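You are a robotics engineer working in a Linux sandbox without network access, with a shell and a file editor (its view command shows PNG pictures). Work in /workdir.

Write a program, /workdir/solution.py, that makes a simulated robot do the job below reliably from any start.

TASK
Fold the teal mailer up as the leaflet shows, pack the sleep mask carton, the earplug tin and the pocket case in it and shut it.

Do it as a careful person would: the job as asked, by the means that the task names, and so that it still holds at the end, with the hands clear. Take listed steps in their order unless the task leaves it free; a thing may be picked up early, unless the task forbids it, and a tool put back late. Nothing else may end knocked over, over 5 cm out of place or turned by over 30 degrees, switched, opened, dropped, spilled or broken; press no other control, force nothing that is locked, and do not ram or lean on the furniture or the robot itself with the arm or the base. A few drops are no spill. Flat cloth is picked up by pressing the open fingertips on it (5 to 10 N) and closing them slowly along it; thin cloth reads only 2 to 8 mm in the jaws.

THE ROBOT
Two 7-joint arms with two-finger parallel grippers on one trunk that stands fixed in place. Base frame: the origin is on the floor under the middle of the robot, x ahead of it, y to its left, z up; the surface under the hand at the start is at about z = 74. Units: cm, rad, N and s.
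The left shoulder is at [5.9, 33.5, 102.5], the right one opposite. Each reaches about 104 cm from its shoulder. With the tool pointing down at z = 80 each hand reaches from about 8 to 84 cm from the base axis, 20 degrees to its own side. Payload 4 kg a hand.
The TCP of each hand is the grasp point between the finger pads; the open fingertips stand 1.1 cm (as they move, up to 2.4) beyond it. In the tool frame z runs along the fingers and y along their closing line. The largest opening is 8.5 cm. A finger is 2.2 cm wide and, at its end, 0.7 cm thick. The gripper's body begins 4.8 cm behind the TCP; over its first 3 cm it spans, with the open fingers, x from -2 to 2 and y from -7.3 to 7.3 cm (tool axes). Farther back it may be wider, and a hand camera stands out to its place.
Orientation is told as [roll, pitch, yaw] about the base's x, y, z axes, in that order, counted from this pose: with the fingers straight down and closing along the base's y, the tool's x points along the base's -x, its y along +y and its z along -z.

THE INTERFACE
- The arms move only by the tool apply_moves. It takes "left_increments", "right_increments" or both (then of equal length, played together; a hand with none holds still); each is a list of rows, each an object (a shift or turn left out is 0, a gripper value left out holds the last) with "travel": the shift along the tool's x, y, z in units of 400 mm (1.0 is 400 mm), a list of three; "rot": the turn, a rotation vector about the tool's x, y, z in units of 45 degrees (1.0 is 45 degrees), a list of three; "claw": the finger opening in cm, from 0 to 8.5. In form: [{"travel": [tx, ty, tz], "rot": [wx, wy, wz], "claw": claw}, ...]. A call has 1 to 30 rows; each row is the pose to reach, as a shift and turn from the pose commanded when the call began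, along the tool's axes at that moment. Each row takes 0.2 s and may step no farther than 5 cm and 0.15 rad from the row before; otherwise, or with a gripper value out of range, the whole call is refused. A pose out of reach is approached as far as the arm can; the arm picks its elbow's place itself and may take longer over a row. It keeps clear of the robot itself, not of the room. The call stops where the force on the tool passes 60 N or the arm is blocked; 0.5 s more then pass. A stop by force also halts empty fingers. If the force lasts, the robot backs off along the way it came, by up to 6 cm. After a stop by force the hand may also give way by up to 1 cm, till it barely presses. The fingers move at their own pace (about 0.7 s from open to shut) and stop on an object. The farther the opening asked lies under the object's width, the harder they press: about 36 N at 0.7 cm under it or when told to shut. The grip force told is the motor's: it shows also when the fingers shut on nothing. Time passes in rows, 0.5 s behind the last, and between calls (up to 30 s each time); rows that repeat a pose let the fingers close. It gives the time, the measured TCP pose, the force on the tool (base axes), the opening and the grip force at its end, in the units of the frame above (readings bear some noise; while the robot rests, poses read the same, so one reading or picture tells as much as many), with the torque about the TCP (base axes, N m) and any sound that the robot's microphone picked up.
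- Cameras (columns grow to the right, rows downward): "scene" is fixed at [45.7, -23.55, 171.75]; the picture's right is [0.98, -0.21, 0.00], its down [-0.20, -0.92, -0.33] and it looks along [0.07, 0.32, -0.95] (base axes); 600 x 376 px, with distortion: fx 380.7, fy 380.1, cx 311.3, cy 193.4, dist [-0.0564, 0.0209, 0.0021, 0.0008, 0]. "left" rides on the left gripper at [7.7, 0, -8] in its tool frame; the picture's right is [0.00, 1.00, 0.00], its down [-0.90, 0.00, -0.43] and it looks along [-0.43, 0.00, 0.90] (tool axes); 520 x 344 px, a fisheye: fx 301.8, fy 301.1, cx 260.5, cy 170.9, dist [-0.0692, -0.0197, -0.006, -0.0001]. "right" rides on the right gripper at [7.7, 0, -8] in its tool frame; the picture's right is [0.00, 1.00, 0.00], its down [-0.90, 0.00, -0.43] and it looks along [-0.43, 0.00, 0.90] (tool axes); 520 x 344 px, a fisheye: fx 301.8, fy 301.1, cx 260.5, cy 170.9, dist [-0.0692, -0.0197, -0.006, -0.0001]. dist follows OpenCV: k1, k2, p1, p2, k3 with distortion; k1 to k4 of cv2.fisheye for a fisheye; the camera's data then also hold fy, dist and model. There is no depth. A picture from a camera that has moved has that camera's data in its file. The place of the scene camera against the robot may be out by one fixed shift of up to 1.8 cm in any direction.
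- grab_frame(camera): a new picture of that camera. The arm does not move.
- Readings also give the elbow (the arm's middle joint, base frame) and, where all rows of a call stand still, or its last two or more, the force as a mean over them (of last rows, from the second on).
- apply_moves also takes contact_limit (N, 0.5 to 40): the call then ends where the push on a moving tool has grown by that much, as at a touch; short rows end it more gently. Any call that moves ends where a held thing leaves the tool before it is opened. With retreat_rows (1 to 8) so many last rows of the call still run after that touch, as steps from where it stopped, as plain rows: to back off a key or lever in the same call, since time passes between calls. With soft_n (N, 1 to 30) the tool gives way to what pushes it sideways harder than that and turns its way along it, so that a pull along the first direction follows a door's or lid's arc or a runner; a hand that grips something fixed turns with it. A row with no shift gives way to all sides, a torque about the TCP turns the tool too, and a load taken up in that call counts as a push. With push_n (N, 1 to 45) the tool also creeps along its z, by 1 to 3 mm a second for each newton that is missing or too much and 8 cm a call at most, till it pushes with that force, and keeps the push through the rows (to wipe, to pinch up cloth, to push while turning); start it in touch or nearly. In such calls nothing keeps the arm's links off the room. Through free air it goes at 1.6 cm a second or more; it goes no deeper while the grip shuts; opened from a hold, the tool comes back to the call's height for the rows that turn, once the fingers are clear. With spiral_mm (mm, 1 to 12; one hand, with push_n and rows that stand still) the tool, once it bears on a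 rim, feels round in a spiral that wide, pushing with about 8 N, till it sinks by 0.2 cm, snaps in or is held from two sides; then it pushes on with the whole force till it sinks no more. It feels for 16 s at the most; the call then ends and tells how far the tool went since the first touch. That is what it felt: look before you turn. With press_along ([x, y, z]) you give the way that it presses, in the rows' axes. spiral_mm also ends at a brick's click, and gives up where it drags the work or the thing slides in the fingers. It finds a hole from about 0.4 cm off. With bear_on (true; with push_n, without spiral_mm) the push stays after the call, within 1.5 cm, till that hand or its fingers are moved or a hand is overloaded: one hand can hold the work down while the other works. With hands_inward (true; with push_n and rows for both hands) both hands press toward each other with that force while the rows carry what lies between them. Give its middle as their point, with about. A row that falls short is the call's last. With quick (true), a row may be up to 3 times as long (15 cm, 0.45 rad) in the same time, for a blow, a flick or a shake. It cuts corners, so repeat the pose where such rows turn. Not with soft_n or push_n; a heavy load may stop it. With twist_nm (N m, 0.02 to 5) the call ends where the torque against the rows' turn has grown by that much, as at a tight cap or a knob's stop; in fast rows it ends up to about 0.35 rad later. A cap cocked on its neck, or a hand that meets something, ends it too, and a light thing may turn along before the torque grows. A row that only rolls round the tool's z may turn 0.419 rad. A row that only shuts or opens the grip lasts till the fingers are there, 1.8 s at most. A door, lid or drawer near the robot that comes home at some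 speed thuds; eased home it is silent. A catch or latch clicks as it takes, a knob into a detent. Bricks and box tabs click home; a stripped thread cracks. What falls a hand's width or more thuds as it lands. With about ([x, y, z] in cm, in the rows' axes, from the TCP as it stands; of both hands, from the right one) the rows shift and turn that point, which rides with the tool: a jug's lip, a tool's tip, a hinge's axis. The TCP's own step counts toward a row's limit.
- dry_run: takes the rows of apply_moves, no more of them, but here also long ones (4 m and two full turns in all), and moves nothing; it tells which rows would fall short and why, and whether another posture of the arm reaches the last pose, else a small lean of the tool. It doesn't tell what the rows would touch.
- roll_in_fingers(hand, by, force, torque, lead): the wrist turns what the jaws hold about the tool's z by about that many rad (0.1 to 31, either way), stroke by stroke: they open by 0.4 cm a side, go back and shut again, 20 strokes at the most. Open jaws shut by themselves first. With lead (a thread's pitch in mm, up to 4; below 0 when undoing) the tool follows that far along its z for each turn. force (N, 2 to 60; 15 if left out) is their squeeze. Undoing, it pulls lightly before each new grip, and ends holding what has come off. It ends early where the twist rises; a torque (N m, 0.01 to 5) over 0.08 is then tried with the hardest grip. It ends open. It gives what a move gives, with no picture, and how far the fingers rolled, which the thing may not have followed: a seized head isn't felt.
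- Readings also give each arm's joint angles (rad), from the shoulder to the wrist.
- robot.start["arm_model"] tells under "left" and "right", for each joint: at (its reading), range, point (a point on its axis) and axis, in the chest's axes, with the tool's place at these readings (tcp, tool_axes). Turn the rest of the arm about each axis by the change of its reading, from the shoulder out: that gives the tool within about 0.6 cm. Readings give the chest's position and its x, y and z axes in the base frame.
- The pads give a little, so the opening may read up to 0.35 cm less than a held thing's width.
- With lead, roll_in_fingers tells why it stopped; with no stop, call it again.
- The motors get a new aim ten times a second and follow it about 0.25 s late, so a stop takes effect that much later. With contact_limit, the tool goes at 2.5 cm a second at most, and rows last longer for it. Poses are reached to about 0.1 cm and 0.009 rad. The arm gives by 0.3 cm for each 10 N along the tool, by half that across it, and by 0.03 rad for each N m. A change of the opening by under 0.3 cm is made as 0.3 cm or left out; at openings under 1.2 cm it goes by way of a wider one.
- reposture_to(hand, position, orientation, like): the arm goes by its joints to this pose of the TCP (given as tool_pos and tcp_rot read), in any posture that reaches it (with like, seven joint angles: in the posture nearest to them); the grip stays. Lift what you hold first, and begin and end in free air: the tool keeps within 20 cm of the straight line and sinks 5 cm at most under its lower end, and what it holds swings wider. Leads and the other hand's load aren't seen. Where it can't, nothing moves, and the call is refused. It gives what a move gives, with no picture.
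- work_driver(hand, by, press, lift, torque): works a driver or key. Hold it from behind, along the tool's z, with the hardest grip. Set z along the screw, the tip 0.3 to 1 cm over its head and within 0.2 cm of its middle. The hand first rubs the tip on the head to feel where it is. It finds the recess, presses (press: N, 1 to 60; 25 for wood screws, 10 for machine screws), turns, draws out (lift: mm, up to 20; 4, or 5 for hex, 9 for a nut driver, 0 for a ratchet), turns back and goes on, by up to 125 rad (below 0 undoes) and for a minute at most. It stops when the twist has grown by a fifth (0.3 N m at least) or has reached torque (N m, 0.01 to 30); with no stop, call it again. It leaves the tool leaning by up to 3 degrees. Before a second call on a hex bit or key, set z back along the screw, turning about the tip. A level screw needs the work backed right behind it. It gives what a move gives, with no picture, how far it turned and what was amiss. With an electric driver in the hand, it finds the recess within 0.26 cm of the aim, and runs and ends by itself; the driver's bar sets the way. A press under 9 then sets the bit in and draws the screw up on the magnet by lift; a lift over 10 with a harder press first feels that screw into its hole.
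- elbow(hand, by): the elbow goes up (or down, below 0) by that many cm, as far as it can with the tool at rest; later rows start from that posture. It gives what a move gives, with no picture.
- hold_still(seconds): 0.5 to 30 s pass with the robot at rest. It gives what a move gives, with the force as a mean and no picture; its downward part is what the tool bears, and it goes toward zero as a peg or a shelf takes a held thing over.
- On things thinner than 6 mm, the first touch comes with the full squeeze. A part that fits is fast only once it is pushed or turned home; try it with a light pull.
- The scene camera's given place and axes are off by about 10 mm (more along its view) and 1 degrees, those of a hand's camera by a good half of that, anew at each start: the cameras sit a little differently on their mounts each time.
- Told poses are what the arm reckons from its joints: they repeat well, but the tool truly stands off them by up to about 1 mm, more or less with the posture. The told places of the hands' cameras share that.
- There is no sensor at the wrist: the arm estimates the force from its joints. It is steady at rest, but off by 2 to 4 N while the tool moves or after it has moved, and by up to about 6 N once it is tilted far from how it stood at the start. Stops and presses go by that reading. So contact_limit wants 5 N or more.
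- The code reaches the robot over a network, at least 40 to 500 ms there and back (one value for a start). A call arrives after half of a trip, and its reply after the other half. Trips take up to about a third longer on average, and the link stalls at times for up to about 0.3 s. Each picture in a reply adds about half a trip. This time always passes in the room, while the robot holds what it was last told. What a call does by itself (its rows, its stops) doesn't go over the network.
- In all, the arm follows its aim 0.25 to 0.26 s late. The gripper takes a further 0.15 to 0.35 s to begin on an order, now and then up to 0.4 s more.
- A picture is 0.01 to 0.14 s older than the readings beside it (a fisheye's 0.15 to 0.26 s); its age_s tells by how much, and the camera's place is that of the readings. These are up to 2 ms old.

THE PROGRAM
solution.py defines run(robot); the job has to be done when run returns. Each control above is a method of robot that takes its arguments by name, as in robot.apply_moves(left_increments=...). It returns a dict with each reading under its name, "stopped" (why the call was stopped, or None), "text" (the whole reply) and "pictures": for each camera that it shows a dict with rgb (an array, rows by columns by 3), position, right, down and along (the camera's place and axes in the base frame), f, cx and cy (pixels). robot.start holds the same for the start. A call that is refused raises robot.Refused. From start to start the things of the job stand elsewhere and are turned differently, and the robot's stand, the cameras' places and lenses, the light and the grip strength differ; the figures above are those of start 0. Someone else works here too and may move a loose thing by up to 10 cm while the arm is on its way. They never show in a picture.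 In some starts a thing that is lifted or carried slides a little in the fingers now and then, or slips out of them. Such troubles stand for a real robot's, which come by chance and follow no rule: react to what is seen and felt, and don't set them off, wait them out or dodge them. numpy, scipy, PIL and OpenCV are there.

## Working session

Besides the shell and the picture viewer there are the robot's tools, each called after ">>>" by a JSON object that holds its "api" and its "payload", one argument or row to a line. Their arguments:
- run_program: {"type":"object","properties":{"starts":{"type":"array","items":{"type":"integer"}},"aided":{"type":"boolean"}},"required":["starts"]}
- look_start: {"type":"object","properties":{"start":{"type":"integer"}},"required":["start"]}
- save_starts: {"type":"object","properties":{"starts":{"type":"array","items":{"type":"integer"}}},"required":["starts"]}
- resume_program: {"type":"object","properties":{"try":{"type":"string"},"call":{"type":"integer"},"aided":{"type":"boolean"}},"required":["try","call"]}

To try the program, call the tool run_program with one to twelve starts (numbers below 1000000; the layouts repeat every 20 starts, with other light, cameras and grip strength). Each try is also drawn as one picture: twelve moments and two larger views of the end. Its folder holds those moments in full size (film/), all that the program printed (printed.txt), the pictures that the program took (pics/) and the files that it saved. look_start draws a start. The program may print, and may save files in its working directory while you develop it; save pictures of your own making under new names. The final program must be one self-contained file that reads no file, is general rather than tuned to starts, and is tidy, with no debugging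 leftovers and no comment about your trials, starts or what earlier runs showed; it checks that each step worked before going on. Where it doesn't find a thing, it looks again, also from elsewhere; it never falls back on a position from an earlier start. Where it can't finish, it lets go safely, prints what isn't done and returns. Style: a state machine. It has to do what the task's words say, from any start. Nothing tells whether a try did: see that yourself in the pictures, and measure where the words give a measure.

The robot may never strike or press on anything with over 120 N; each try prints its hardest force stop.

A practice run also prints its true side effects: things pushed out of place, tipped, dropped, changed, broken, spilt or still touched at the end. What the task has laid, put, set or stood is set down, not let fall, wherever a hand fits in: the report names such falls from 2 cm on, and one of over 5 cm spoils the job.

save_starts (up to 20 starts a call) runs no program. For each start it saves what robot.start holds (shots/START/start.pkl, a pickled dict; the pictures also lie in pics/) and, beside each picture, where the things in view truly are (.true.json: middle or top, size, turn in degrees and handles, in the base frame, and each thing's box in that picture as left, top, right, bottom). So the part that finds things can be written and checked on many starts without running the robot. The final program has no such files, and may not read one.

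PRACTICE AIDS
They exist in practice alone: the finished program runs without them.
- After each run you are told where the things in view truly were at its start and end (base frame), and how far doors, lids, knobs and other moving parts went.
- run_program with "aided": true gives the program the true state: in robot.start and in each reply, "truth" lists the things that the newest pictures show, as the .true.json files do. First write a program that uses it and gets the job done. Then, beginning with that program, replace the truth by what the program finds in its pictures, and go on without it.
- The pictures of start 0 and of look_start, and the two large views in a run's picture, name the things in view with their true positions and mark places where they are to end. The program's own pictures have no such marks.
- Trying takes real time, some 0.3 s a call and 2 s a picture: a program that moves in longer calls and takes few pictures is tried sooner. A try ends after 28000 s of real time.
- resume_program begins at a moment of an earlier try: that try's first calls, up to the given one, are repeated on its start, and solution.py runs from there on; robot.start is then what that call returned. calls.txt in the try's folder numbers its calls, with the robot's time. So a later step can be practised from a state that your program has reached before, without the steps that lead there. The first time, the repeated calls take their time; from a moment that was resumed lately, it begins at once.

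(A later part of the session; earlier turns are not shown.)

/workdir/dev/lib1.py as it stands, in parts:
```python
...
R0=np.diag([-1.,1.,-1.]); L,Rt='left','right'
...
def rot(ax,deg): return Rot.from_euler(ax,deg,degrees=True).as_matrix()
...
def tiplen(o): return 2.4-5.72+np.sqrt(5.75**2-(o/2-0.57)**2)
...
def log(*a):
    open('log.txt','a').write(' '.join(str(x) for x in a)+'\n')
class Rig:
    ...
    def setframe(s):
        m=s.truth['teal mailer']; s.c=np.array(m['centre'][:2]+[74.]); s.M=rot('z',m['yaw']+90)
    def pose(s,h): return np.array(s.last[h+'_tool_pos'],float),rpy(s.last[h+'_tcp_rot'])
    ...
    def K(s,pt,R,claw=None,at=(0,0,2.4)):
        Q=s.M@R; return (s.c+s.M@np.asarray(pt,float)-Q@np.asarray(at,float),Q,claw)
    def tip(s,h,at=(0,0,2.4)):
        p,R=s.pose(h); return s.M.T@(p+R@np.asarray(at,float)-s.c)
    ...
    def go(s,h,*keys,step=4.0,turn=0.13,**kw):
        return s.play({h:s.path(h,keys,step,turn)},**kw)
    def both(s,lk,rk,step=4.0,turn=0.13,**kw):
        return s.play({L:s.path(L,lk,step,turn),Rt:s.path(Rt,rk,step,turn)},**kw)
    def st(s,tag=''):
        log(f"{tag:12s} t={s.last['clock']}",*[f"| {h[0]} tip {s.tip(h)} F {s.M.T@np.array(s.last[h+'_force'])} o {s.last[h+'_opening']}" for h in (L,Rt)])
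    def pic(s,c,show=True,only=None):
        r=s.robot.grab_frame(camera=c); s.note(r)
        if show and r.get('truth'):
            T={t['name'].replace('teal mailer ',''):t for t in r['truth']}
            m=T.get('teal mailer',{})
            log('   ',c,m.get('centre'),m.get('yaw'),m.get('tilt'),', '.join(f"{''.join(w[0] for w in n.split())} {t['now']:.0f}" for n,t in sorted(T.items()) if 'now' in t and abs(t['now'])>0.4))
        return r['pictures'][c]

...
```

>>> {"api": "run_program", "payload": {
  "starts": [11],
  "aided": true
}}

```text
start 11: the program ran to its end; ended at 51 s after 25 calls; force stops 0; side effects: order box is still touched; picture: runs/009_start11/film.png
truly, at the start (base frame, cm): teal mailer middle [48.5, 13.8, 74.1], turned -94.0 degrees; sleep mask carton middle [53.1, -23.8, 75.3], turned 148.0 degrees; teal mailer inside top [48.9, 13.8, 74.3], turned -94.0 degrees; earplug tin middle [57.2, -17.5, 75.3], turned 136.0 degrees; pocket case middle [60.8, -11.5, 75.3], turned 152.0 degrees; teal mailer left outer wall middle [49.4, 25.8, 74.1], turned to -0.0 degrees (shut 90.0, open 0.0); teal mailer left wall top middle [49.6, 29.3, 74.1], turned to 0.0 degrees (shut 90.0, open 0.0); teal mailer left back ear middle [57.9, 24.2, 74.1], turned to 0.0 degrees (shut 90.0, open 0.0); teal mailer left front ear middle [40.6, 25.4, 74.1], turned to -0.0 degrees (shut 90.0, open 0.0); teal mailer back wall middle [57.3, 13.2, 74.1], turned to -0.0 degrees (shut 90.0, open 0.0); order tray middle [57.0, -17.9, 74.5], turned 146.0 degrees; teal mailer left inner wall middle [49.9, 32.7, 74.1], turned to 0.0 degrees (shut 90.0, open 0.0); teal mailer front wall middle [39.7, 14.5, 74.1], turned to 0.0 degrees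 (shut 90.0, open 0.0); teal mailer left lid wing middle [66.6, 22.5, 74.1], turned to 0.0 degrees (shut 90.0, open 0.0); teal mailer lid middle [65.9, 12.5, 74.1], turned to -0.0 degrees (shut 90.0, open 0.0); teal mailer right outer wall middle [47.6, 1.9, 74.1], turned to -0.0 degrees (shut 90.0, open 0.0)
truly, at the end (base frame, cm): teal mailer middle [48.5, 13.8, 74.1], turned -96.0 degrees; sleep mask carton middle [53.1, -23.8, 75.3], turned 148.0 degrees; teal mailer inside top [48.9, 13.8, 74.3], turned -96.0 degrees; earplug tin middle [57.2, -17.5, 75.3], turned 136.0 degrees; pocket case middle [60.8, -11.5, 75.3], turned 152.0 degrees; teal mailer back wall middle [57.3, 12.8, 74.1], turned to 0.0 degrees (shut 90.0, open 0.0); teal mailer front wall middle [39.8, 14.8, 74.2], turned to 0.1 degrees (shut 90.0, open 0.0); teal mailer left front ear middle [41.1, 25.7, 74.2], turned to 0.0 degrees (shut 90.0, open 0.0); teal mailer right outer wall middle [47.2, 1.9, 74.2], turned to 0.1 degrees (shut 90.0, open 0.0); teal mailer right back ear middle [55.9, 1.9, 74.2], turned to 0.1 degrees (shut 90.0, open 0.0); teal mailer left back ear middle [58.3, 23.8, 74.2], turned to 0.0 degrees (shut 90.0, open 0.0); teal mailer left outer wall middle [49.8, 25.7, 74.2], turned to 0.3 degrees (shut 90.0, open 0.0); teal mailer lid middle [65.9, 11.9, 74.2], turned to -0.0 degrees (shut 90.0, open 0.0); teal mailer right wall top middle [46.8, -1.6, 74.2], turned to -0.0 degrees (shut 90.0, open 0.0); teal mailer right front ear middle [38.7, 3.8, 74.2], turned to 0.2 degrees (shut 90.0, open 0.0); teal mailer left wall top middle [50.2, 29.2, 74.2], turned to -0.0 degrees (shut 90.0, open 0.0)
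truly, parts that move: teal mailer left outer wall turns from 90 (shut) to 0 (open) degrees: -0 at the start, -0 to 0.3 on the way, 0.3 at the end; teal mailer left wall top turns from 90 (shut) to 0 (open) degrees: 0 at the start, 0 to 0 on the way, -0 at the end; teal mailer left back ear turns from 90 (shut) to 0 (open) degrees: 0 at the start, 0 to 0 on the way, 0 at the end; teal mailer left front ear turns from 90 (shut) to 0 (open) degrees: -0 at the start, -0 to 0.1 on the way, 0 at the end; teal mailer back wall turns from 90 (shut) to 0 (open) degrees: -0 at the start, -0 to -0 on the way, 0 at the end; teal mailer left inner wall turns from 90 (shut) to 0 (open) degrees: 0 at the start, 0 to 0 on the way, 0 at the end; teal mailer front wall turns from 90 (shut) to 0 (open) degrees: 0 at the start, 0 to 0.1 on the way, 0.1 at the end; teal mailer left lid wing turns from 90 (shut) to 0 (open) degrees: 0 at the start, 0 to 0 on the way, 0 at the end
```

```bash
/workdir/dev/lg
```

```text
runs/009_start11
pin          t=10.7 | l tip [-14.55   3.     1.01] F [-2.09 -3.15  1.4 ] o 0.0 | r tip [ 3.15 -1.21 -1.09] F [ 3.09  1.62 17.7 ] o 8.63
edge         t=13.0 | l tip [-12.97   3.01   0.17] F [-15.68  -0.8    8.  ] o 0.0 | r tip [ 3.16 -1.26 -1.13] F [ 3.76  0.66 17.8 ] o 8.66
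arc          t=15.2 | l tip [-10.46   3.01   3.94] F [-2.65 -2.19 -1.7 ] o 0.0 | r tip [ 3.18 -1.29 -1.16] F [ 3.67  0.56 16.8 ] o 8.7
    right [48.6, 13.8, 74.1] -96.0 0 
back         t=16.8 | l tip [-14.     3.04   4.04] F [-0.6  -1.45  1.3 ] o 0.0 | r tip [ 3.17 -1.29 -1.16] F [ 3.66  0.66 16.9 ] o 8.7
    right [48.6, 13.8, 74.1] -96.0 0 
    right [48.6, 13.8, 74.1] -96.0 0 
push -9      t=27.9 | l tip [-8.98  2.97  3.5 ] F [-2.39 -1.67  0.  ] o 0.0 | r tip [ 3.13 -1.28 -1.16] F [ 3.17  0.52 17.1 ] o 8.7
    right [48.6, 13.8, 74.1] -96.0 0 
back         t=29.4 | l tip [-13.02   2.99   3.5 ] F [ 0.72 -1.75 -0.3 ] o 0.0 | r tip [ 3.13 -1.28 -1.16] F [ 3.09  0.32 17.3 ] o 8.7
    right [48.6, 13.8, 74.1] -96.0 0 
push -6.9    t=33.2 | l tip [-6.86  3.03  3.52] F [-0.94 -3.77 -0.4 ] o 0.0 | r tip [ 3.08 -1.3  -1.15] F [ 2.78  0.39 17.1 ] o 8.7
    right [48.6, 13.8, 74.1] -96.0 0 
back         t=34.7 | l tip [-10.88   3.02   3.45] F [-0.69 -1.55  0.5 ] o 0.0 | r tip [ 3.07 -1.29 -1.15] F [ 3.07  0.52 16.8 ] o 8.7
    right [48.6, 13.8, 74.1] -96.0 0 
push -5.5    t=38.1 | l tip [-5.5   2.96  3.52] F [-2.98 -1.81 -0.9 ] o 0.0 | r tip [ 3.06 -1.29 -1.16] F [ 2.78  0.39 17.3 ] o 8.7
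    right [48.5, 13.8, 74.1] -96.0 0 
back         t=39.6 | l tip [-9.51  3.01  3.47] F [-0.66 -3.45 -1.1 ] o 0.0 | r tip [ 3.06 -1.29 -1.16] F [ 2.67  0.49 17.1 ] o 8.7
    right [48.5, 13.8, 74.1] -96.0 0 
    right [48.5, 13.8, 74.1] -96.0 0 
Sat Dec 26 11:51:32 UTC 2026
```

```bash
cd /workdir; cat > dev/exp.py <<'EOF'
def main(robot):
    g=Rig(robot); g.setframe(); K=g.K
    RL=rot('x',-30)@rot('y',-15)@R0; RR=rot('z',-180)@R0
    op=(0,0,1.1)
    g.both([K((-14.5,16,14),RL,0)],[K((0,-15,18),rot('z',-90)@R0,8.5,op),K((3.5,-1,12),RR,8.5,op)]); 
    g.go(Rt,K((3.5,-1,1.5),RR,8.5,op))
    g.go(Rt,K((3.5,-1,-0.25),RR,None,op),step=0.4); g.st(f'pin')
    g.go(Rt,K((-3.5,-1,-0.25),RR,None,op),step=1); g.st(f'drag'); g.pic(Rt); g.setframe()
    p=g.tip(Rt,op); 
    g.go(Rt,K((p[0],p[1],-0.8),RR,None,op),step=0.4); g.st(f'pin')
    g.go(L,K((-14.5,4,3),RL),K((-14.5,4,-1.2),RL),step=2); g.st('low')
    g.go(L,K((-12.2,4,-1.2),RL),step=0.5); g.st('edge'); g.pic(Rt)
    def arc(a,r=5.3): return K((-5.65-1.1-r*np.cos(np.radians(a)),4,-1.2+r*np.sin(np.radians(a))),RL)
    for a0,a1 in ((0,10),(10,20),(20,35),(35,50)):
        g.go(L,*[arc(a) for a in np.linspace(a0,a1,4)[1:]]); g.st(f'arc {a1}'); g.pic(Rt)
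    for u in (-9,-7.5,-6.3,-5,-3.8):
        g.go(L,K((u,4,3.2),RL),step=0.7); g.st(f'push {u}'); g.pic(Rt)
        g.go(L,K((u-3.5,4,2.2 if u<-7 else 3.2),RL),step=2); g.st(f'back'); g.pic(Rt)
    robot.hold_still(seconds=10); g.pic(Rt)
    robot.hold_still(seconds=30); g.pic(Rt)
EOF
cat dev/lib1.py dev/exp.py > solution.py; pip list 2>/dev/null
```

```text
(no output)
```

>>> {"api": "run_program", "payload": {
  "starts": [11],
  "aided": true
}}

```text
start 11: the program ran to its end; ended at 15 s after 7 calls; force stops 0; side effects: order box is still touched; picture: runs/010_start11/film.png
truly, at the start (base frame, cm): teal mailer middle [48.5, 13.8, 74.1], turned -94.0 degrees; sleep mask carton middle [53.1, -23.8, 75.3], turned 148.0 degrees; teal mailer inside top [48.9, 13.8, 74.3], turned -94.0 degrees; earplug tin middle [57.2, -17.5, 75.3], turned 136.0 degrees; pocket case middle [60.8, -11.5, 75.3], turned 152.0 degrees; teal mailer left outer wall middle [49.4, 25.8, 74.1], turned to -0.0 degrees (shut 90.0, open 0.0); teal mailer left wall top middle [49.6, 29.3, 74.1], turned to 0.0 degrees (shut 90.0, open 0.0); teal mailer left back ear middle [57.9, 24.2, 74.1], turned to 0.0 degrees (shut 90.0, open 0.0); teal mailer left front ear middle [40.6, 25.4, 74.1], turned to -0.0 degrees (shut 90.0, open 0.0); teal mailer back wall middle [57.3, 13.2, 74.1], turned to -0.0 degrees (shut 90.0, open 0.0); order tray middle [57.0, -17.9, 74.5], turned 146.0 degrees; teal mailer left inner wall middle [49.9, 32.7, 74.1], turned to 0.0 degrees (shut 90.0, open 0.0); teal mailer front wall middle [39.7, 14.5, 74.1], turned to 0.0 degrees (shut 90.0, open 0.0); teal mailer left lid wing middle [66.6, 22.5, 74.1], turned to 0.0 degrees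 (shut 90.0, open 0.0); teal mailer lid middle [65.9, 12.5, 74.1], turned to -0.0 degrees (shut 90.0, open 0.0); teal mailer right outer wall middle [47.6, 1.9, 74.1], turned to -0.0 degrees (shut 90.0, open 0.0)
truly, at the end (base frame, cm): teal mailer middle [44.0, 14.4, 74.1], turned -96.0 degrees; sleep mask carton middle [53.1, -23.8, 75.3], turned 148.0 degrees; teal mailer inside top [44.4, 14.3, 74.3], turned -96.0 degrees; earplug tin middle [57.2, -17.5, 75.3], turned 136.0 degrees; pocket case middle [60.8, -11.5, 75.3], turned 152.0 degrees; teal mailer back wall middle [52.7, 13.5, 74.1], turned to 0.0 degrees (shut 90.0, open 0.0); teal mailer front wall middle [35.2, 15.2, 74.2], turned to 0.1 degrees (shut 90.0, open 0.0); teal mailer right outer wall middle [42.8, 2.4, 74.2], turned to 0.0 degrees (shut 90.0, open 0.0); teal mailer left front ear middle [36.5, 26.2, 74.2], turned to 0.3 degrees (shut 90.0, open 0.0); teal mailer right back ear middle [51.5, 2.5, 74.2], turned to 0.0 degrees (shut 90.0, open 0.0); teal mailer left outer wall middle [45.2, 26.3, 74.2], turned to 0.1 degrees (shut 90.0, open 0.0); teal mailer left back ear middle [53.7, 24.4, 74.2], turned to 0.0 degrees (shut 90.0, open 0.0); teal mailer right front ear middle [34.2, 4.3, 74.2], turned to 0.0 degrees (shut 90.0, open 0.0); teal mailer right wall top middle [42.4, -1.0, 74.2], turned to 0.0 degrees (shut 90.0, open 0.0); teal mailer lid middle [61.3, 12.6, 74.2], turned to -0.0 degrees (shut 90.0, open 0.0); teal mailer left wall top middle [45.5, 29.8, 74.2], turned to -0.0 degrees (shut 90.0, open 0.0)
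truly, parts that move: teal mailer left outer wall turns from 90 (shut) to 0 (open) degrees: -0 at the start, -0 to 0.1 on the way, 0.1 at the end; teal mailer left wall top turns from 90 (shut) to 0 (open) degrees: 0 at the start, 0 to 0 on the way, -0 at the end; teal mailer left back ear turns from 90 (shut) to 0 (open) degrees: 0 at the start, 0 to 0 on the way, 0 at the end; teal mailer left front ear turns from 90 (shut) to 0 (open) degrees: -0 at the start, -0 to 0.3 on the way, 0.3 at the end; teal mailer back wall turns from 90 (shut) to 0 (open) degrees: -0 at the start, -0 to -0 on the way, 0 at the end; teal mailer left inner wall turns from 90 (shut) to 0 (open) degrees: 0 at the start, 0 to 0 on the way, 0 at the end; teal mailer front wall turns from 90 (shut) to 0 (open) degrees: 0 at the start, 0 to 0.1 on the way, 0.1 at the end; teal mailer left lid wing turns from 90 (shut) to 0 (open) degrees: 0 at the start, 0 to 0 on the way, 0 at the end
```

```bash
/workdir/dev/lg
```

```text
runs/010_start11
pin          t=9.6 | l tip [-14.52  16.01  14.  ] F [-1.15 -3.69 -0.4 ] o 0.0 | r tip [ 3.52 -0.91 -1.02] F [-5.37 -0.58  8.5 ] o 8.55
drag         t=11.7 | l tip [-14.51  16.01  14.  ] F [-1.05 -3.68 -0.3 ] o 0.0 | r tip [-3.12 -0.91 -1.01] F [2.67 1.89 6.2 ] o 8.55
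    right [44.0, 14.4, 74.1] -96.0 0 
pin          t=13.3 | l tip [-10.54  15.35  14.01] F [-0.93 -3.62 -0.2 ] o 0.0 | r tip [ 1.52 -1.02 -1.03] F [-3.07 -3.34 16.3 ] o 8.59
   ! ['left hand out of reach, approached as far as the arm can: row 5 (row 5: joint 4 at its end (1 is at the shoulder); short by 1.7 cm and 0.0 rad)']
Traceback (most recent call last):
  File "solution.py", line 79, in run
    try: main(robot)
         ~~~~^^^^^^^
  File "solution.py", line 91, in main
    g.go(L,K((-14.5,4,3),RL),K((-14.5,4,-1.2),RL),step=2); g.st('low')
    ~~~~^^^^^^^^^^^^^^^^^^^^^^^^^^^^^^^^^^^^^^^^^^^^^^^^^
  File "solution.py", line 64, in go
    return s.play({h:s.path(h,keys,step,turn)},**kw)
           ~~~~~~^^^^^^^^^^^^^^^^^^^^^^^^^^^^^^^^^^^
  File "solution.py", line 62, in play
    if any('out of reach' in l or 'short' in l for l in extra): raise Stop()
                                                                ^^^^^^^^^^^^
<run_path>.Stop

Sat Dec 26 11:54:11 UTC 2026
```

```bash
cd /workdir; cat > dev/exp.py <<'EOF'
def main(robot):
    g=Rig(robot); g.setframe(); K=g.K
    RR=rot('x',30)@rot('y',-15)@R0; RP=rot('z',180)@R0
    op=(0,0,1.1)
    g.both([K((0,5,18),rot('z',90)@R0,8.5,op),K((3.5,0,12),RP,8.5,op)],[K((-14.5,-20,14),RR,0)]); 
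    g.go(L,K((3.5,0,1.5),RP,8.5,op))
    g.go(L,K((3.5,0,-0.25),RP,None,op),step=0.4); g.st(f'pin')
    for i in range(3):
        g.go(L,K((1.5-2*i,0,-0.25),RP,None,op),step=0.4); g.st(f'drag'); g.pic(L)
    g.setframe()
    p=g.tip(L,op); 
    g.go(L,K((p[0],p[1],-0.6),RP,None,op),step=0.4); g.st(f'pin')
    g.go(Rt,K((-14.5,-4,3),RR),K((-14.5,-4,-1.2),RR),step=2); g.st('low')
    g.go(Rt,K((-12.2,-4,-1.2),RR),step=0.5); g.st('edge'); g.pic(L)
    def arc(a,r=5.3): return K((-5.65-1.1-r*np.cos(np.radians(a)),-4,-1.2+r*np.sin(np.radians(a))),RR)
    for a0,a1 in ((0,10),(10,20),(20,35),(35,50)):
        g.go(Rt,*[arc(a) for a in np.linspace(a0,a1,4)[1:]]); g.st(f'arc {a1}'); g.pic(L)
    for u in (-9,-7.5,-6.3,-5,-3.8):
        g.go(Rt,K((u,-4,3.2),RR),step=0.7); g.st(f'push {u}'); g.pic(L)
        g.go(Rt,K((u-3.5,-4,2.2 if u<-7 else 3.2),RR),step=2); g.st(f'back'); g.pic(L)
    robot.hold_still(seconds=10); g.pic(L)
    robot.hold_still(seconds=30); g.pic(L)
EOF
cat dev/lib1.py dev/exp.py > solution.py
```

```text
(no output)
```

>>> {"api": "run_program", "payload": {
  "starts": [11],
  "aided": true
}}

```text
start 11: the program ran to its end; ended at 92 s after 45 calls; force stops 0; side effects: order box is still touched; order box front is still touched; picture: runs/011_start11/film.png
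truly, at the start (base frame, cm): teal mailer middle [48.5, 13.8, 74.1], turned -94.0 degrees; sleep mask carton middle [53.1, -23.8, 75.3], turned 148.0 degrees; teal mailer inside top [48.9, 13.8, 74.3], turned -94.0 degrees; earplug tin middle [57.2, -17.5, 75.3], turned 136.0 degrees; pocket case middle [60.8, -11.5, 75.3], turned 152.0 degrees; teal mailer left outer wall middle [49.4, 25.8, 74.1], turned to -0.0 degrees (shut 90.0, open 0.0); teal mailer left wall top middle [49.6, 29.3, 74.1], turned to 0.0 degrees (shut 90.0, open 0.0); teal mailer left back ear middle [57.9, 24.2, 74.1], turned to 0.0 degrees (shut 90.0, open 0.0); teal mailer left front ear middle [40.6, 25.4, 74.1], turned to -0.0 degrees (shut 90.0, open 0.0); teal mailer back wall middle [57.3, 13.2, 74.1], turned to -0.0 degrees (shut 90.0, open 0.0); order tray middle [57.0, -17.9, 74.5], turned 146.0 degrees; teal mailer left inner wall middle [49.9, 32.7, 74.1], turned to 0.0 degrees (shut 90.0, open 0.0); teal mailer front wall middle [39.7, 14.5, 74.1], turned to 0.0 degrees (shut 90.0, open 0.0); teal mailer left lid wing middle [66.6, 22.5, 74.1], turned to 0.0 degrees (shut 90.0, open 0.0); teal mailer lid middle [65.9, 12.5, 74.1], turned to -0.0 degrees (shut 90.0, open 0.0); teal mailer right outer wall middle [47.6, 1.9, 74.1], turned to -0.0 degrees (shut 90.0, open 0.0)
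truly, at the end (base frame, cm): teal mailer middle [43.8, 13.9, 74.1], turned -94.0 degrees; sleep mask carton middle [53.1, -23.8, 75.3], turned 148.0 degrees; teal mailer inside top [44.2, 13.9, 74.3], turned -94.0 degrees; earplug tin middle [57.2, -17.5, 75.3], turned 136.0 degrees; pocket case middle [60.8, -11.5, 75.3], turned 152.0 degrees; teal mailer front wall middle [37.4, 14.3, 77.2], turned to 74.8 degrees (shut 90.0, open 0.0); teal mailer back wall middle [52.6, 13.4, 74.1], turned to 0.0 degrees (shut 90.0, open 0.0); teal mailer right front ear middle [36.7, 3.4, 77.1], turned to 0.0 degrees (shut 90.0, open 0.0); teal mailer right outer wall middle [43.1, 2.0, 74.2], turned to 0.1 degrees (shut 90.0, open 0.0); teal mailer left back ear middle [53.2, 24.4, 74.2], turned to 0.0 degrees (shut 90.0, open 0.0); teal mailer left outer wall middle [44.6, 25.9, 74.2], turned to 0.1 degrees (shut 90.0, open 0.0); teal mailer right back ear middle [51.8, 2.4, 74.2], turned to 0.1 degrees (shut 90.0, open 0.0); teal mailer right wall top middle [42.9, -1.5, 74.2], turned to -0.0 degrees (shut 90.0, open 0.0); teal mailer lid middle [61.2, 12.8, 74.2], turned to -0.0 degrees (shut 90.0, open 0.0); teal mailer left front ear middle [38.1, 25.3, 77.1], turned to 0.0 degrees (shut 90.0, open 0.0); teal mailer left wall top middle [44.8, 29.4, 74.2], turned to -0.0 degrees (shut 90.0, open 0.0)
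truly, parts that move: teal mailer left outer wall turns from 90 (shut) to 0 (open) degrees: -0 at the start, -0 to 0.1 on the way, 0.1 at the end; teal mailer left wall top turns from 90 (shut) to 0 (open) degrees: 0 at the start, 0 to 0 on the way, -0 at the end; teal mailer left back ear turns from 90 (shut) to 0 (open) degrees: 0 at the start, 0 to 0 on the way, 0 at the end; teal mailer left front ear turns from 90 (shut) to 0 (open) degrees: -0 at the start, -0 to -0 on the way, 0 at the end; teal mailer back wall turns from 90 (shut) to 0 (open) degrees: -0 at the start, -0 to 0.3 on the way, 0 at the end; teal mailer left inner wall turns from 90 (shut) to 0 (open) degrees: 0 at the start, 0 to 0 on the way, 0 at the end; teal mailer front wall turns from 90 (shut) to 0 (open) degrees: 0 at the start, 0 to 125.8 on the way, 74.8 at the end; teal mailer left lid wing turns from 90 (shut) to 0 (open) degrees: 0 at the start, 0 to 0 on the way, 0 at the end
```

```bash
/workdir/dev/lg
```

```text
runs/011_start11
pin          t=9.1 | l tip [ 3.51 -0.03 -1.02] F [-3.54 -2.35 11.1 ] o 8.55 | r tip [-14.52 -20.02  14.05] F [-1.61  1.59  0.8 ] o 0.0
drag         t=10.8 | l tip [ 1.96 -0.02 -1.03] F [ 3.28 -3.88  6.3 ] o 8.55 | r tip [-14.51 -20.02  14.04] F [-1.52  1.6   0.8 ] o 0.0
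    left [47.0, 13.9, 74.1] -94.0 0 
drag         t=13.0 | l tip [-0.02 -0.09 -1.05] F [ 4.35 -2.    7.2 ] o 8.59 | r tip [-14.51 -20.03  14.04] F [-1.71  1.48  0.9 ] o 0.0
    left [45.2, 14.0, 74.1] -94.0 0 
drag         t=15.2 | l tip [-2.08 -0.08 -1.1 ] F [ 2.65 -2.02  6.2 ] o 8.63 | r tip [-14.51 -20.02  14.04] F [-1.81  1.48  0.8 ] o 0.0
    left [43.4, 14.0, 74.1] -94.0 0 
pin          t=16.7 | l tip [ 3.04  0.04 -1.12] F [-4.67 -0.63 15.6 ] o 8.63 | r tip [ -9.43 -19.87  14.06] F [-1.81  1.58  1.  ] o 0.0
low          t=20.1 | l tip [ 3.05  0.03 -1.12] F [-4.56 -0.72 15.7 ] o 8.63 | r tip [-14.59  -3.94  -1.19] F [-1.28  1.11  1.2 ] o 0.0
edge         t=21.9 | l tip [ 3.18  0.03 -1.15] F [-2.74 -0.99 13.5 ] o 8.63 | r tip [-12.59  -4.02  -1.21] F [-6.51 -0.15  1.4 ] o 0.0
    left [43.5, 14.0, 74.1] -94.0 0 
arc 10       t=23.7 | l tip [ 3.3   0.01 -1.14] F [-1.65 -0.82 13.3 ] o 8.66 | r tip [-12.38  -4.07  -0.43] F [-6.02 -1.42 -2.8 ] o 0.0
    left [43.6, 14.0, 74.1] -94.0 0 fw 7
arc 20       t=25.4 | l tip [ 3.35  0.01 -1.14] F [-0.55 -0.74 13.2 ] o 8.66 | r tip [-12.17  -4.11   0.37] F [-7.82 -1.45 -3.8 ] o 0.0
    left [43.7, 14.0, 74.2] -94.0 0 fw 14
arc 35       t=27.2 | l tip [ 3.45  0.04 -1.13] F [ 0.54 -0.56 12.7 ] o 8.66 | r tip [-11.61  -4.12   1.7 ] F [-8.23  0.13 -0.8 ] o 0.0
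    left [43.8, 14.0, 74.1] -94.0 0 fw 28
arc 50       t=29.0 | l tip [ 3.47  0.04 -1.13] F [ 0.94 -0.54 12.7 ] o 8.66 | r tip [-10.75  -4.06   2.84] F [-10.85  -1.16   0.1 ] o 0.0
    left [43.8, 14.0, 74.1] -94.0 0 fw 42
push -9      t=30.5 | l tip [ 3.48  0.04 -1.13] F [ 0.84 -0.54 12.8 ] o 8.66 | r tip [-9.36 -3.92  3.17] F [-8.71 -0.11 -0.2 ] o 0.0
    left [43.8, 14.0, 74.1] -94.0 0 fw 56
back         t=32.1 | l tip [ 3.48  0.03 -1.13] F [ 0.84 -0.54 12.5 ] o 8.66 | r tip [-12.44  -3.98   2.19] F [-2.04  0.46 -0.3 ] o 0.0
    left [43.8, 14.0, 74.1] -94.0 0 fw 26
push -7.5    t=34.8 | l tip [ 3.48  0.04 -1.13] F [ 0.73 -0.45 12.9 ] o 8.66 | r tip [-7.67 -3.92  3.26] F [-3.72  0.14 -1.2 ] o 0.0
    left [43.8, 14.0, 74.1] -94.0 0 fw 71
back         t=36.4 | l tip [ 3.47  0.03 -1.13] F [ 0.85 -0.64 12.6 ] o 8.66 | r tip [-10.97  -3.94   2.24] F [-3.01  1.49 -1.5 ] o 0.0
    left [43.8, 14.0, 74.1] -94.0 0 fw 37
push -6.3    t=38.9 | l tip [ 3.48  0.03 -1.13] F [ 1.05 -0.63 12.5 ] o 8.66 | r tip [-6.75 -3.9   3.18] F [-8.31  1.22  0.6 ] o 0.0
    left [43.8, 13.9, 74.1] -94.0 0 fw 84
back         t=40.5 | l tip [ 3.48  0.03 -1.13] F [ 1.05 -0.73 12.5 ] o 8.66 | r tip [-9.8  -3.9   3.22] F [-1.82  0.27 -0.2 ] o 0.0
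    left [43.8, 13.9, 74.1] -94.0 0 fw 52
push -5      t=43.1 | l tip [ 3.48  0.03 -1.13] F [ 1.05 -0.63 12.4 ] o 8.66 | r tip [-5.37 -3.92  3.17] F [-8.82  1.39 -0.6 ] o 0.0
    left [43.8, 13.9, 74.1] -94.0 0 fw 107
back         t=44.6 | l tip [ 3.48  0.03 -1.13] F [ 1.15 -0.72 12.1 ] o 8.66 | r tip [-8.51 -3.97  3.26] F [-3.28  2.48  2.2 ] o 0.0
    left [43.8, 13.9, 74.1] -94.0 0 fw 64
push -3.8    t=47.2 | l tip [ 3.49  0.03 -1.13] F [ 0.95 -0.64 12.6 ] o 8.66 | r tip [-4.12 -3.94  3.18] F [-6.07  0.78 -0.6 ] o 0.0
    left [43.8, 13.9, 74.1] -94.0 0 fw 126
back         t=48.9 | l tip [ 3.49  0.03 -1.13] F [ 0.85 -0.64 13.  ] o 8.66 | r tip [-7.34 -3.97  3.25] F [-0.56  2.27 -1.3 ] o 0.0
    left [43.8, 13.9, 74.1] -94.0 0 fw 75
    left [43.8, 13.9, 74.1] -94.0 0 fw 75
    left [43.8, 13.9, 74.1] -94.0 0 fw 75
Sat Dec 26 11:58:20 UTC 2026
```

```bash
cd /workdir; tail -7 runs/011_start11/calls.txt; cat > dev/exp.py <<'EOF'
def main(robot):
    g=Rig(robot); g.pic(L); g.setframe(); K=g.K
    RR=rot('x',30)@rot('y',-15)@R0; RP=rot('z',180)@R0
    op=(0,0,1.1)
    p=g.tip(L,op); g.cmd[L]=g.pose(L)
    for u,z in ((-9,3),(-11,2.5),(-13,2),(-15,2)):
        g.go(Rt,K((u,-4,z),RR),step=1); g.st(f'back {u}'); g.pic(L)
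    robot.hold_still(seconds=10); g.pic(L)
    robot.hold_still(seconds=30); g.pic(L)
EOF
cat dev/lib1.py dev/exp.py > solution.py
```

```text
39 47.5 s grab_frame
40 48.9 s apply_moves
41 49.2 s grab_frame
42 60.1 s hold_still
43 60.3 s grab_frame
44 91.2 s hold_still
45 91.5 s grab_frame
```

>>> {"api": "resume_program", "payload": {
  "try": "011_start11",
  "call": 41,
  "aided": true
}}

```text
start 11: the program ran to its end; ended at 99 s after 13 calls; force stops 0; side effects: order box is still touched; picture: runs/012_start11/film.png
truly, at the start (base frame, cm): teal mailer middle [48.5, 13.8, 74.1], turned -94.0 degrees; sleep mask carton middle [53.1, -23.8, 75.3], turned 148.0 degrees; teal mailer inside top [48.9, 13.8, 74.3], turned -94.0 degrees; earplug tin middle [57.2, -17.5, 75.3], turned 136.0 degrees; pocket case middle [60.8, -11.5, 75.3], turned 152.0 degrees; teal mailer left outer wall middle [49.4, 25.8, 74.1], turned to -0.0 degrees (shut 90.0, open 0.0); teal mailer left wall top middle [49.6, 29.3, 74.1], turned to 0.0 degrees (shut 90.0, open 0.0); teal mailer left back ear middle [57.9, 24.2, 74.1], turned to 0.0 degrees (shut 90.0, open 0.0); teal mailer left front ear middle [40.6, 25.4, 74.1], turned to -0.0 degrees (shut 90.0, open 0.0); teal mailer back wall middle [57.3, 13.2, 74.1], turned to -0.0 degrees (shut 90.0, open 0.0); order tray middle [57.0, -17.9, 74.5], turned 146.0 degrees; teal mailer left inner wall middle [49.9, 32.7, 74.1], turned to 0.0 degrees (shut 90.0, open 0.0); teal mailer front wall middle [39.7, 14.5, 74.1], turned to 0.0 degrees (shut 90.0, open 0.0); teal mailer left lid wing middle [66.6, 22.5, 74.1], turned to 0.0 degrees (shut 90.0, open 0.0); teal mailer lid middle [65.9, 12.5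, 74.1], turned to -0.0 degrees (shut 90.0, open 0.0); teal mailer right outer wall middle [47.6, 1.9, 74.1], turned to -0.0 degrees (shut 90.0, open 0.0)
truly, at the end (base frame, cm): teal mailer middle [43.8, 13.9, 74.1], turned -94.0 degrees; sleep mask carton middle [53.1, -23.8, 75.3], turned 148.0 degrees; teal mailer inside top [44.2, 13.9, 74.3], turned -94.0 degrees; earplug tin middle [57.2, -17.5, 75.3], turned 136.0 degrees; pocket case middle [60.8, -11.5, 75.3], turned 152.0 degrees; teal mailer back wall middle [52.6, 13.4, 74.1], turned to 0.0 degrees (shut 90.0, open 0.0); teal mailer front wall middle [36.8, 14.4, 77.0], turned to 64.3 degrees (shut 90.0, open 0.0); teal mailer right front ear middle [36.2, 3.4, 76.9], turned to 0.0 degrees (shut 90.0, open 0.0); teal mailer left back ear middle [53.2, 24.4, 74.2], turned to 0.0 degrees (shut 90.0, open 0.0); teal mailer left outer wall middle [44.6, 25.9, 74.2], turned to 0.1 degrees (shut 90.0, open 0.0); teal mailer right back ear middle [51.8, 2.4, 74.2], turned to 0.1 degrees (shut 90.0, open 0.0); teal mailer right outer wall middle [43.1, 2.0, 74.2], turned to 0.1 degrees (shut 90.0, open 0.0); teal mailer lid middle [61.2, 12.8, 74.2], turned to -0.0 degrees (shut 90.0, open 0.0); teal mailer left front ear middle [37.6, 25.3, 76.9], turned to 0.0 degrees (shut 90.0, open 0.0); teal mailer left wall top middle [44.8, 29.4, 74.2], turned to -0.0 degrees (shut 90.0, open 0.0); teal mailer right wall top middle [42.8, -1.5, 74.2], turned to -0.0 degrees (shut 90.0, open 0.0)
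truly, parts that move: teal mailer left outer wall turns from 90 (shut) to 0 (open) degrees: -0 at the start, -0 to 0.1 on the way, 0.1 at the end; teal mailer left wall top turns from 90 (shut) to 0 (open) degrees: 0 at the start, 0 to 0 on the way, -0 at the end; teal mailer left back ear turns from 90 (shut) to 0 (open) degrees: 0 at the start, 0 to 0 on the way, 0 at the end; teal mailer left front ear turns from 90 (shut) to 0 (open) degrees: -0 at the start, -0 to -0 on the way, 0 at the end; teal mailer back wall turns from 90 (shut) to 0 (open) degrees: -0 at the start, -0 to 0.3 on the way, 0 at the end; teal mailer left inner wall turns from 90 (shut) to 0 (open) degrees: 0 at the start, 0 to 0 on the way, 0 at the end; teal mailer front wall turns from 90 (shut) to 0 (open) degrees: 0 at the start, 0 to 125.8 on the way, 64.3 at the end; teal mailer left lid wing turns from 90 (shut) to 0 (open) degrees: 0 at the start, 0 to 0 on the way, 0 at the end
```

```bash
/workdir/dev/lg
```

```text
runs/012_start11
    left [43.8, 13.9, 74.1] -94.0 0 fw 75
back -9      t=50.9 | l tip [ 3.05  0.08 -1.13] F [ 0.94 -0.54 12.2 ] o 8.66 | r tip [-8.98 -4.06  2.96] F [-0.43  0.37  0.4 ] o 0.0
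    left [43.8, 13.9, 74.1] -94.0 0 fw 64
back -11     t=52.6 | l tip [ 3.05  0.08 -1.13] F [ 0.94 -0.54 12.4 ] o 8.66 | r tip [-10.94  -4.05   2.42] F [ 1.27 -1.01 -0.1 ] o 0.0
    left [43.8, 13.9, 74.1] -94.0 0 fw 64
back -13     t=54.4 | l tip [ 3.05  0.08 -1.13] F [ 0.95 -0.64 12.4 ] o 8.66 | r tip [-12.98  -4.04   1.93] F [-1.19  1.22  0.5 ] o 0.0
    left [43.8, 13.9, 74.1] -94.0 0 fw 64
back -15     t=56.0 | l tip [ 3.05  0.08 -1.13] F [ 0.95 -0.64 12.2 ] o 8.66 | r tip [-14.96  -4.07   2.  ] F [-2.01  0.06 -0.3 ] o 0.0
    left [43.8, 13.9, 74.1] -94.0 0 fw 64
    left [43.8, 13.9, 74.1] -94.0 0 fw 64
    left [43.8, 13.9, 74.1] -94.0 0 fw 64
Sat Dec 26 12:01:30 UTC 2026
```

```bash
cd /workdir; cat > dev/exp.py <<'EOF'
def main(robot):
    g=Rig(robot); g.pic(L); g.setframe(); K=g.K
    RR=rot('x',30)@rot('y',-15)@R0; RP=rot('z',180)@R0
    def arc(a,r=3.6): 
        a=np.radians(a); return K((-5.65-r*np.cos(a)-1.1,-5,0.25+r*np.sin(a)),RR)
    def cyc(a,hold=0):
        g.go(Rt,*[arc(b) for b in np.arange(75,a-1,12)],arc(a)); 
        if hold: robot.hold_still(seconds=hold)
        g.st(f'push {a}'); g.pic(L)
        g.go(Rt,*[arc(b) for b in np.arange(a-10,70,-12)],K((-10.5,-5,3),RR)); g.pic(L)
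    g.go(Rt,K((-10.5,-5,3),RR))
    cyc(122); cyc(122); cyc(122,15); cyc(140); cyc(155); cyc(168); cyc(180)
    g.go(Rt,K((-10.5,-5,9),RR),K((-3,-5,9),RR),K((-2.5,-5,4),RR))
    for u in (-5,-6,-7.5):
        g.go(Rt,K((u,-5,4),RR),step=1); g.st(f'open {u}'); g.pic(L)
        g.go(Rt,K((-2.5,-5,4),RR),step=1); g.pic(L)
EOF
cat dev/lib1.py dev/exp.py > solution.py; sed -i 's/^        log(f"{tag:12s} t={s.last\[.clock.\]}",\*\[f"| {h\[0\]} tip {s.tip(h)} F {s.M.T@np.array(s.last\[h+._force.\])} o {s.last\[h+._opening.\]}" for h in (L,Rt)\])/        log(f"{tag:10s}",*[f"|{h[0]} {s.tip(h)} F{(s.M.T@np.array(s.last[h+'"'"'_force'"'"'])).round(1)} o{s.last[h+'"'"'_opening'"'"']}" for h in hands])/; s/def st(s,tag=..):/def st(s,tag="",hands=(L,Rt)):/' dev/lib1.py; sed -i "s/g.st(f'push {a}')/g.st(f'push {a}',[Rt])/; s/g.st(f'open {u}')/g.st(f'open {u}',[Rt])/" dev/exp.py; cat dev/lib1.py dev/exp.py > solution.py; grep -A1 "def st" solution.py
```

```text
    def st(s,tag="",hands=(L,Rt)):
        log(f"{tag:10s}",*[f"|{h[0]} {s.tip(h)} F{(s.M.T@np.array(s.last[h+'_force'])).round(1)} o{s.last[h+'_opening']}" for h in hands])
```

>>> {"api": "resume_program", "payload": {
  "try": "011_start11",
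  "call": 41,
  "aided": true
}}

```text
start 11: the program ran to its end; ended at 116 s after 44 calls; force stops 0; side effects: order box is still touched; picture: runs/013_start11/film.png
truly, at the start (base frame, cm): teal mailer middle [48.5, 13.8, 74.1], turned -94.0 degrees; sleep mask carton middle [53.1, -23.8, 75.3], turned 148.0 degrees; teal mailer inside top [48.9, 13.8, 74.3], turned -94.0 degrees; earplug tin middle [57.2, -17.5, 75.3], turned 136.0 degrees; pocket case middle [60.8, -11.5, 75.3], turned 152.0 degrees; teal mailer left outer wall middle [49.4, 25.8, 74.1], turned to -0.0 degrees (shut 90.0, open 0.0); teal mailer left wall top middle [49.6, 29.3, 74.1], turned to 0.0 degrees (shut 90.0, open 0.0); teal mailer left back ear middle [57.9, 24.2, 74.1], turned to 0.0 degrees (shut 90.0, open 0.0); teal mailer left front ear middle [40.6, 25.4, 74.1], turned to -0.0 degrees (shut 90.0, open 0.0); teal mailer back wall middle [57.3, 13.2, 74.1], turned to -0.0 degrees (shut 90.0, open 0.0); order tray middle [57.0, -17.9, 74.5], turned 146.0 degrees; teal mailer left inner wall middle [49.9, 32.7, 74.1], turned to 0.0 degrees (shut 90.0, open 0.0); teal mailer front wall middle [39.7, 14.5, 74.1], turned to 0.0 degrees (shut 90.0, open 0.0); teal mailer left lid wing middle [66.6, 22.5, 74.1], turned to 0.0 degrees (shut 90.0, open 0.0); teal mailer lid middle [65.9, 12.5, 74.1], turned to -0.0 degrees (shut 90.0, open 0.0); teal mailer right outer wall middle [47.6, 1.9, 74.1], turned to -0.0 degrees (shut 90.0, open 0.0)
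truly, at the end (base frame, cm): teal mailer middle [43.6, 13.9, 74.1], turned -94.0 degrees; sleep mask carton middle [53.1, -23.8, 75.3], turned 148.0 degrees; teal mailer inside top [44.0, 13.9, 74.3], turned -94.0 degrees; earplug tin middle [57.2, -17.5, 75.3], turned 136.0 degrees; pocket case middle [60.8, -11.5, 75.3], turned 152.0 degrees; teal mailer back wall middle [52.4, 13.4, 74.2], turned to 0.0 degrees (shut 90.0, open 0.0); teal mailer right front ear middle [35.6, 3.5, 76.7], turned to -14.0 degrees (shut 90.0, open 0.0); teal mailer front wall middle [36.8, 14.3, 77.1], turned to 69.1 degrees (shut 90.0, open 0.0); teal mailer right outer wall middle [42.8, 1.9, 74.2], turned to 0.2 degrees (shut 90.0, open 0.0); teal mailer right wall top middle [42.6, -1.5, 74.2], turned to -0.0 degrees (shut 90.0, open 0.0); teal mailer left back ear middle [52.9, 24.3, 74.2], turned to 0.0 degrees (shut 90.0, open 0.0); teal mailer left outer wall middle [44.3, 25.9, 74.2], turned to 0.0 degrees (shut 90.0, open 0.0); teal mailer right back ear middle [51.5, 2.4, 74.2], turned to 0.1 degrees (shut 90.0, open 0.0); teal mailer right inner wall middle [42.4, -5.0, 74.2], turned to -0.0 degrees (shut 90.0, open 0.0); teal mailer lid middle [61.0, 12.8, 74.2], turned to -0.0 degrees (shut 90.0, open 0.0); teal mailer left front ear middle [37.0, 25.3, 76.7], turned to -14.3 degrees (shut 90.0, open 0.0)
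truly, parts that move: teal mailer left outer wall turns from 90 (shut) to 0 (open) degrees: -0 at the start, -0 to 0.1 on the way, 0 at the end; teal mailer left wall top turns from 90 (shut) to 0 (open) degrees: 0 at the start, 0 to 0 on the way, -0 at the end; teal mailer left back ear turns from 90 (shut) to 0 (open) degrees: 0 at the start, 0 to 0 on the way, 0 at the end; teal mailer left front ear turns from 90 (shut) to 0 (open) degrees: -0 at the start, -49 to -0 on the way, -14.3 at the end; teal mailer back wall turns from 90 (shut) to 0 (open) degrees: -0 at the start, -0 to 0.7 on the way, 0 at the end; teal mailer left inner wall turns from 90 (shut) to 0 (open) degrees: 0 at the start, 0 to 0 on the way, 0 at the end; teal mailer front wall turns from 90 (shut) to 0 (open) degrees: 0 at the start, 0 to 152.7 on the way, 69.1 at the end; teal mailer left lid wing turns from 90 (shut) to 0 (open) degrees: 0 at the start, 0 to 0 on the way, 0 at the end
```

```bash
/workdir/dev/lg
```

```text
runs/013_start11
    left [43.8, 13.9, 74.1] -94.0 0 fw 75
push 122   |r [-4.9  -4.96  3.4 ] F[-4.8  0.7  2.7] o0.0
    left [43.8, 13.9, 74.1] -94.0 0 fw 119
    left [43.8, 13.9, 74.1] -94.0 0 fw 65
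push 122   |r [-4.87 -4.93  3.43] F[-4.2  0.5  3.6] o0.0
    left [43.8, 13.9, 74.1] -94.0 0 fw 119
    left [43.8, 13.9, 74.1] -94.0 0 fw 66
push 122   |r [-4.88 -4.95  3.39] F[-5.9  0.3  3.2] o0.0
    left [43.8, 13.9, 74.1] -94.0 0 fw 120
    left [43.8, 13.9, 74.1] -94.0 0 fw 68
push 140   |r [-4.06 -4.93  2.8 ] F[-5.3  0.6  4.4] o0.0
    left [43.8, 13.9, 74.1] -94.0 0 fw 135, lfe -1, rfe -1
    left [43.8, 13.9, 74.1] -94.0 0 fw 73, lfe -1, rfe -1
push 155   |r [-3.77 -4.93  2.43] F[-11.6  -1.9  14.2] o0.0
    left [43.8, 13.9, 74.1] -94.0 0 fw 142, lfe -14, rfe -14
    left [43.8, 13.9, 74.1] -94.0 0 fw 78, lfe -3, rfe -3
push 168   |r [-3.53 -4.92  2.2 ] F[-12.4  -3.9  24.1] o0.0
    left [43.8, 13.9, 74.1] -94.0 0 fw 147, lfe -27, rfe -27
    left [43.8, 13.9, 74.1] -94.0 0 fw 83, lfe -13, rfe -13
push 180   |r [-3.38 -4.91  1.84] F[-14.1  -7.4  28.7] o0.0
    left [43.8, 13.9, 74.1] -94.0 0 fw 153, lfe -49, rfe -44
    left [43.8, 13.9, 74.1] -94.0 0 fw 86, lfe -22, rfe -19
open -5    |r [-4.97 -5.04  4.03] F[-1.   0.7  0.2] o0.0
    left [43.8, 13.9, 74.1] -94.0 0 fw 76, lfe -22, rfe -19
    left [43.8, 13.9, 74.1] -94.0 0 fw 76, lfe -22, rfe -19
open -6    |r [-5.76 -5.08  4.04] F[ 2.  -0.5 -0.2] o0.0
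    left [43.7, 13.9, 74.2] -93.0 1 bw 1, fw 68, lfe -19, rfe -19
    left [43.7, 13.9, 74.1] -93.0 0 fw 74, lfe -19, rfe -18
open -7.5  |r [-7.43 -5.02  3.97] F[1.  1.  0.1] o0.0
    left [43.6, 13.9, 74.1] -94.0 0 fw 49, lfe -6, rfe -6
    left [43.6, 13.9, 74.1] -94.0 0 fw 69, lfe -14, rfe -14
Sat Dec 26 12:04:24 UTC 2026
```

```bash
cd /workdir; cat > dev/exp.py <<'EOF'
def main(robot):
    g=Rig(robot); g.setframe(); K=g.K
    RP=rot('z',180)@R0
    op=(0,0,1.1)
    g.both([K((0,5,18),rot('z',90)@R0,8.5,op),K((4.3,-1,12),RP,8.5,op)],[K((-14.5,-10,14),R0,0)]); 
    g.go(L,K((4.3,-1,1.5),RP,8.5,op))
    g.go(L,K((4.3,-1,0.3),RP,None,op),K((3.7,-1,-0.5),RP,None,op),step=0.4); g.st(f'pin')
    def trial(name,R,at,claw,push,v=-3):
        log(name)
        g.go(Rt,K((-13,v,3),R,claw,at),K((-13,v,0.6),R,claw,at),K((-13,v,-0.3),R,claw,at)+(0.3,))
        z0=g.tip(Rt,at)[2]; g.st('table',[Rt])
        g.go(Rt,K((-13,v,z0+0.03),R,None,at),K((-11.9+push,v,z0+0.03),R,None,at),step=0.4); g.st('edge')
        for a in (4,8):
            r=6.25-push; a=np.radians(a)
            g.go(Rt,K((-5.65-r*np.cos(a),v,z0+0.03+6.25*np.sin(a)),R,None,at),step=0.25); g.st('lift',[Rt]); g.pic(L)
        g.go(Rt,K((-13.5,v,1),R,None,at))
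    trial('x face',R0,(-1.1,0,2.4),0,0.5)
    trial('x face hard',R0,(-1.1,0,2.4),0,1.0)
    trial('x face lean in',rot('y',10)@R0,(-1.1,0,2.4),0,0.7)
    g.go(Rt,K((-14,-3,5),rot('z',-90)@R0))
    trial('back of finger',rot('z',-90)@R0,(0,0.75,2.4),0,0.7)
    trial('back of finger lean in',rot('y',10)@rot('z',-90)@R0,(0,0.75,2.4),0,0.7)
    trial('pad',rot('y',-8)@rot('z',-90)@R0,(0,-2,tiplen(4)),4,0.7)
EOF
cat dev/lib1.py dev/exp.py > solution.py
```

```text
(no output)
```

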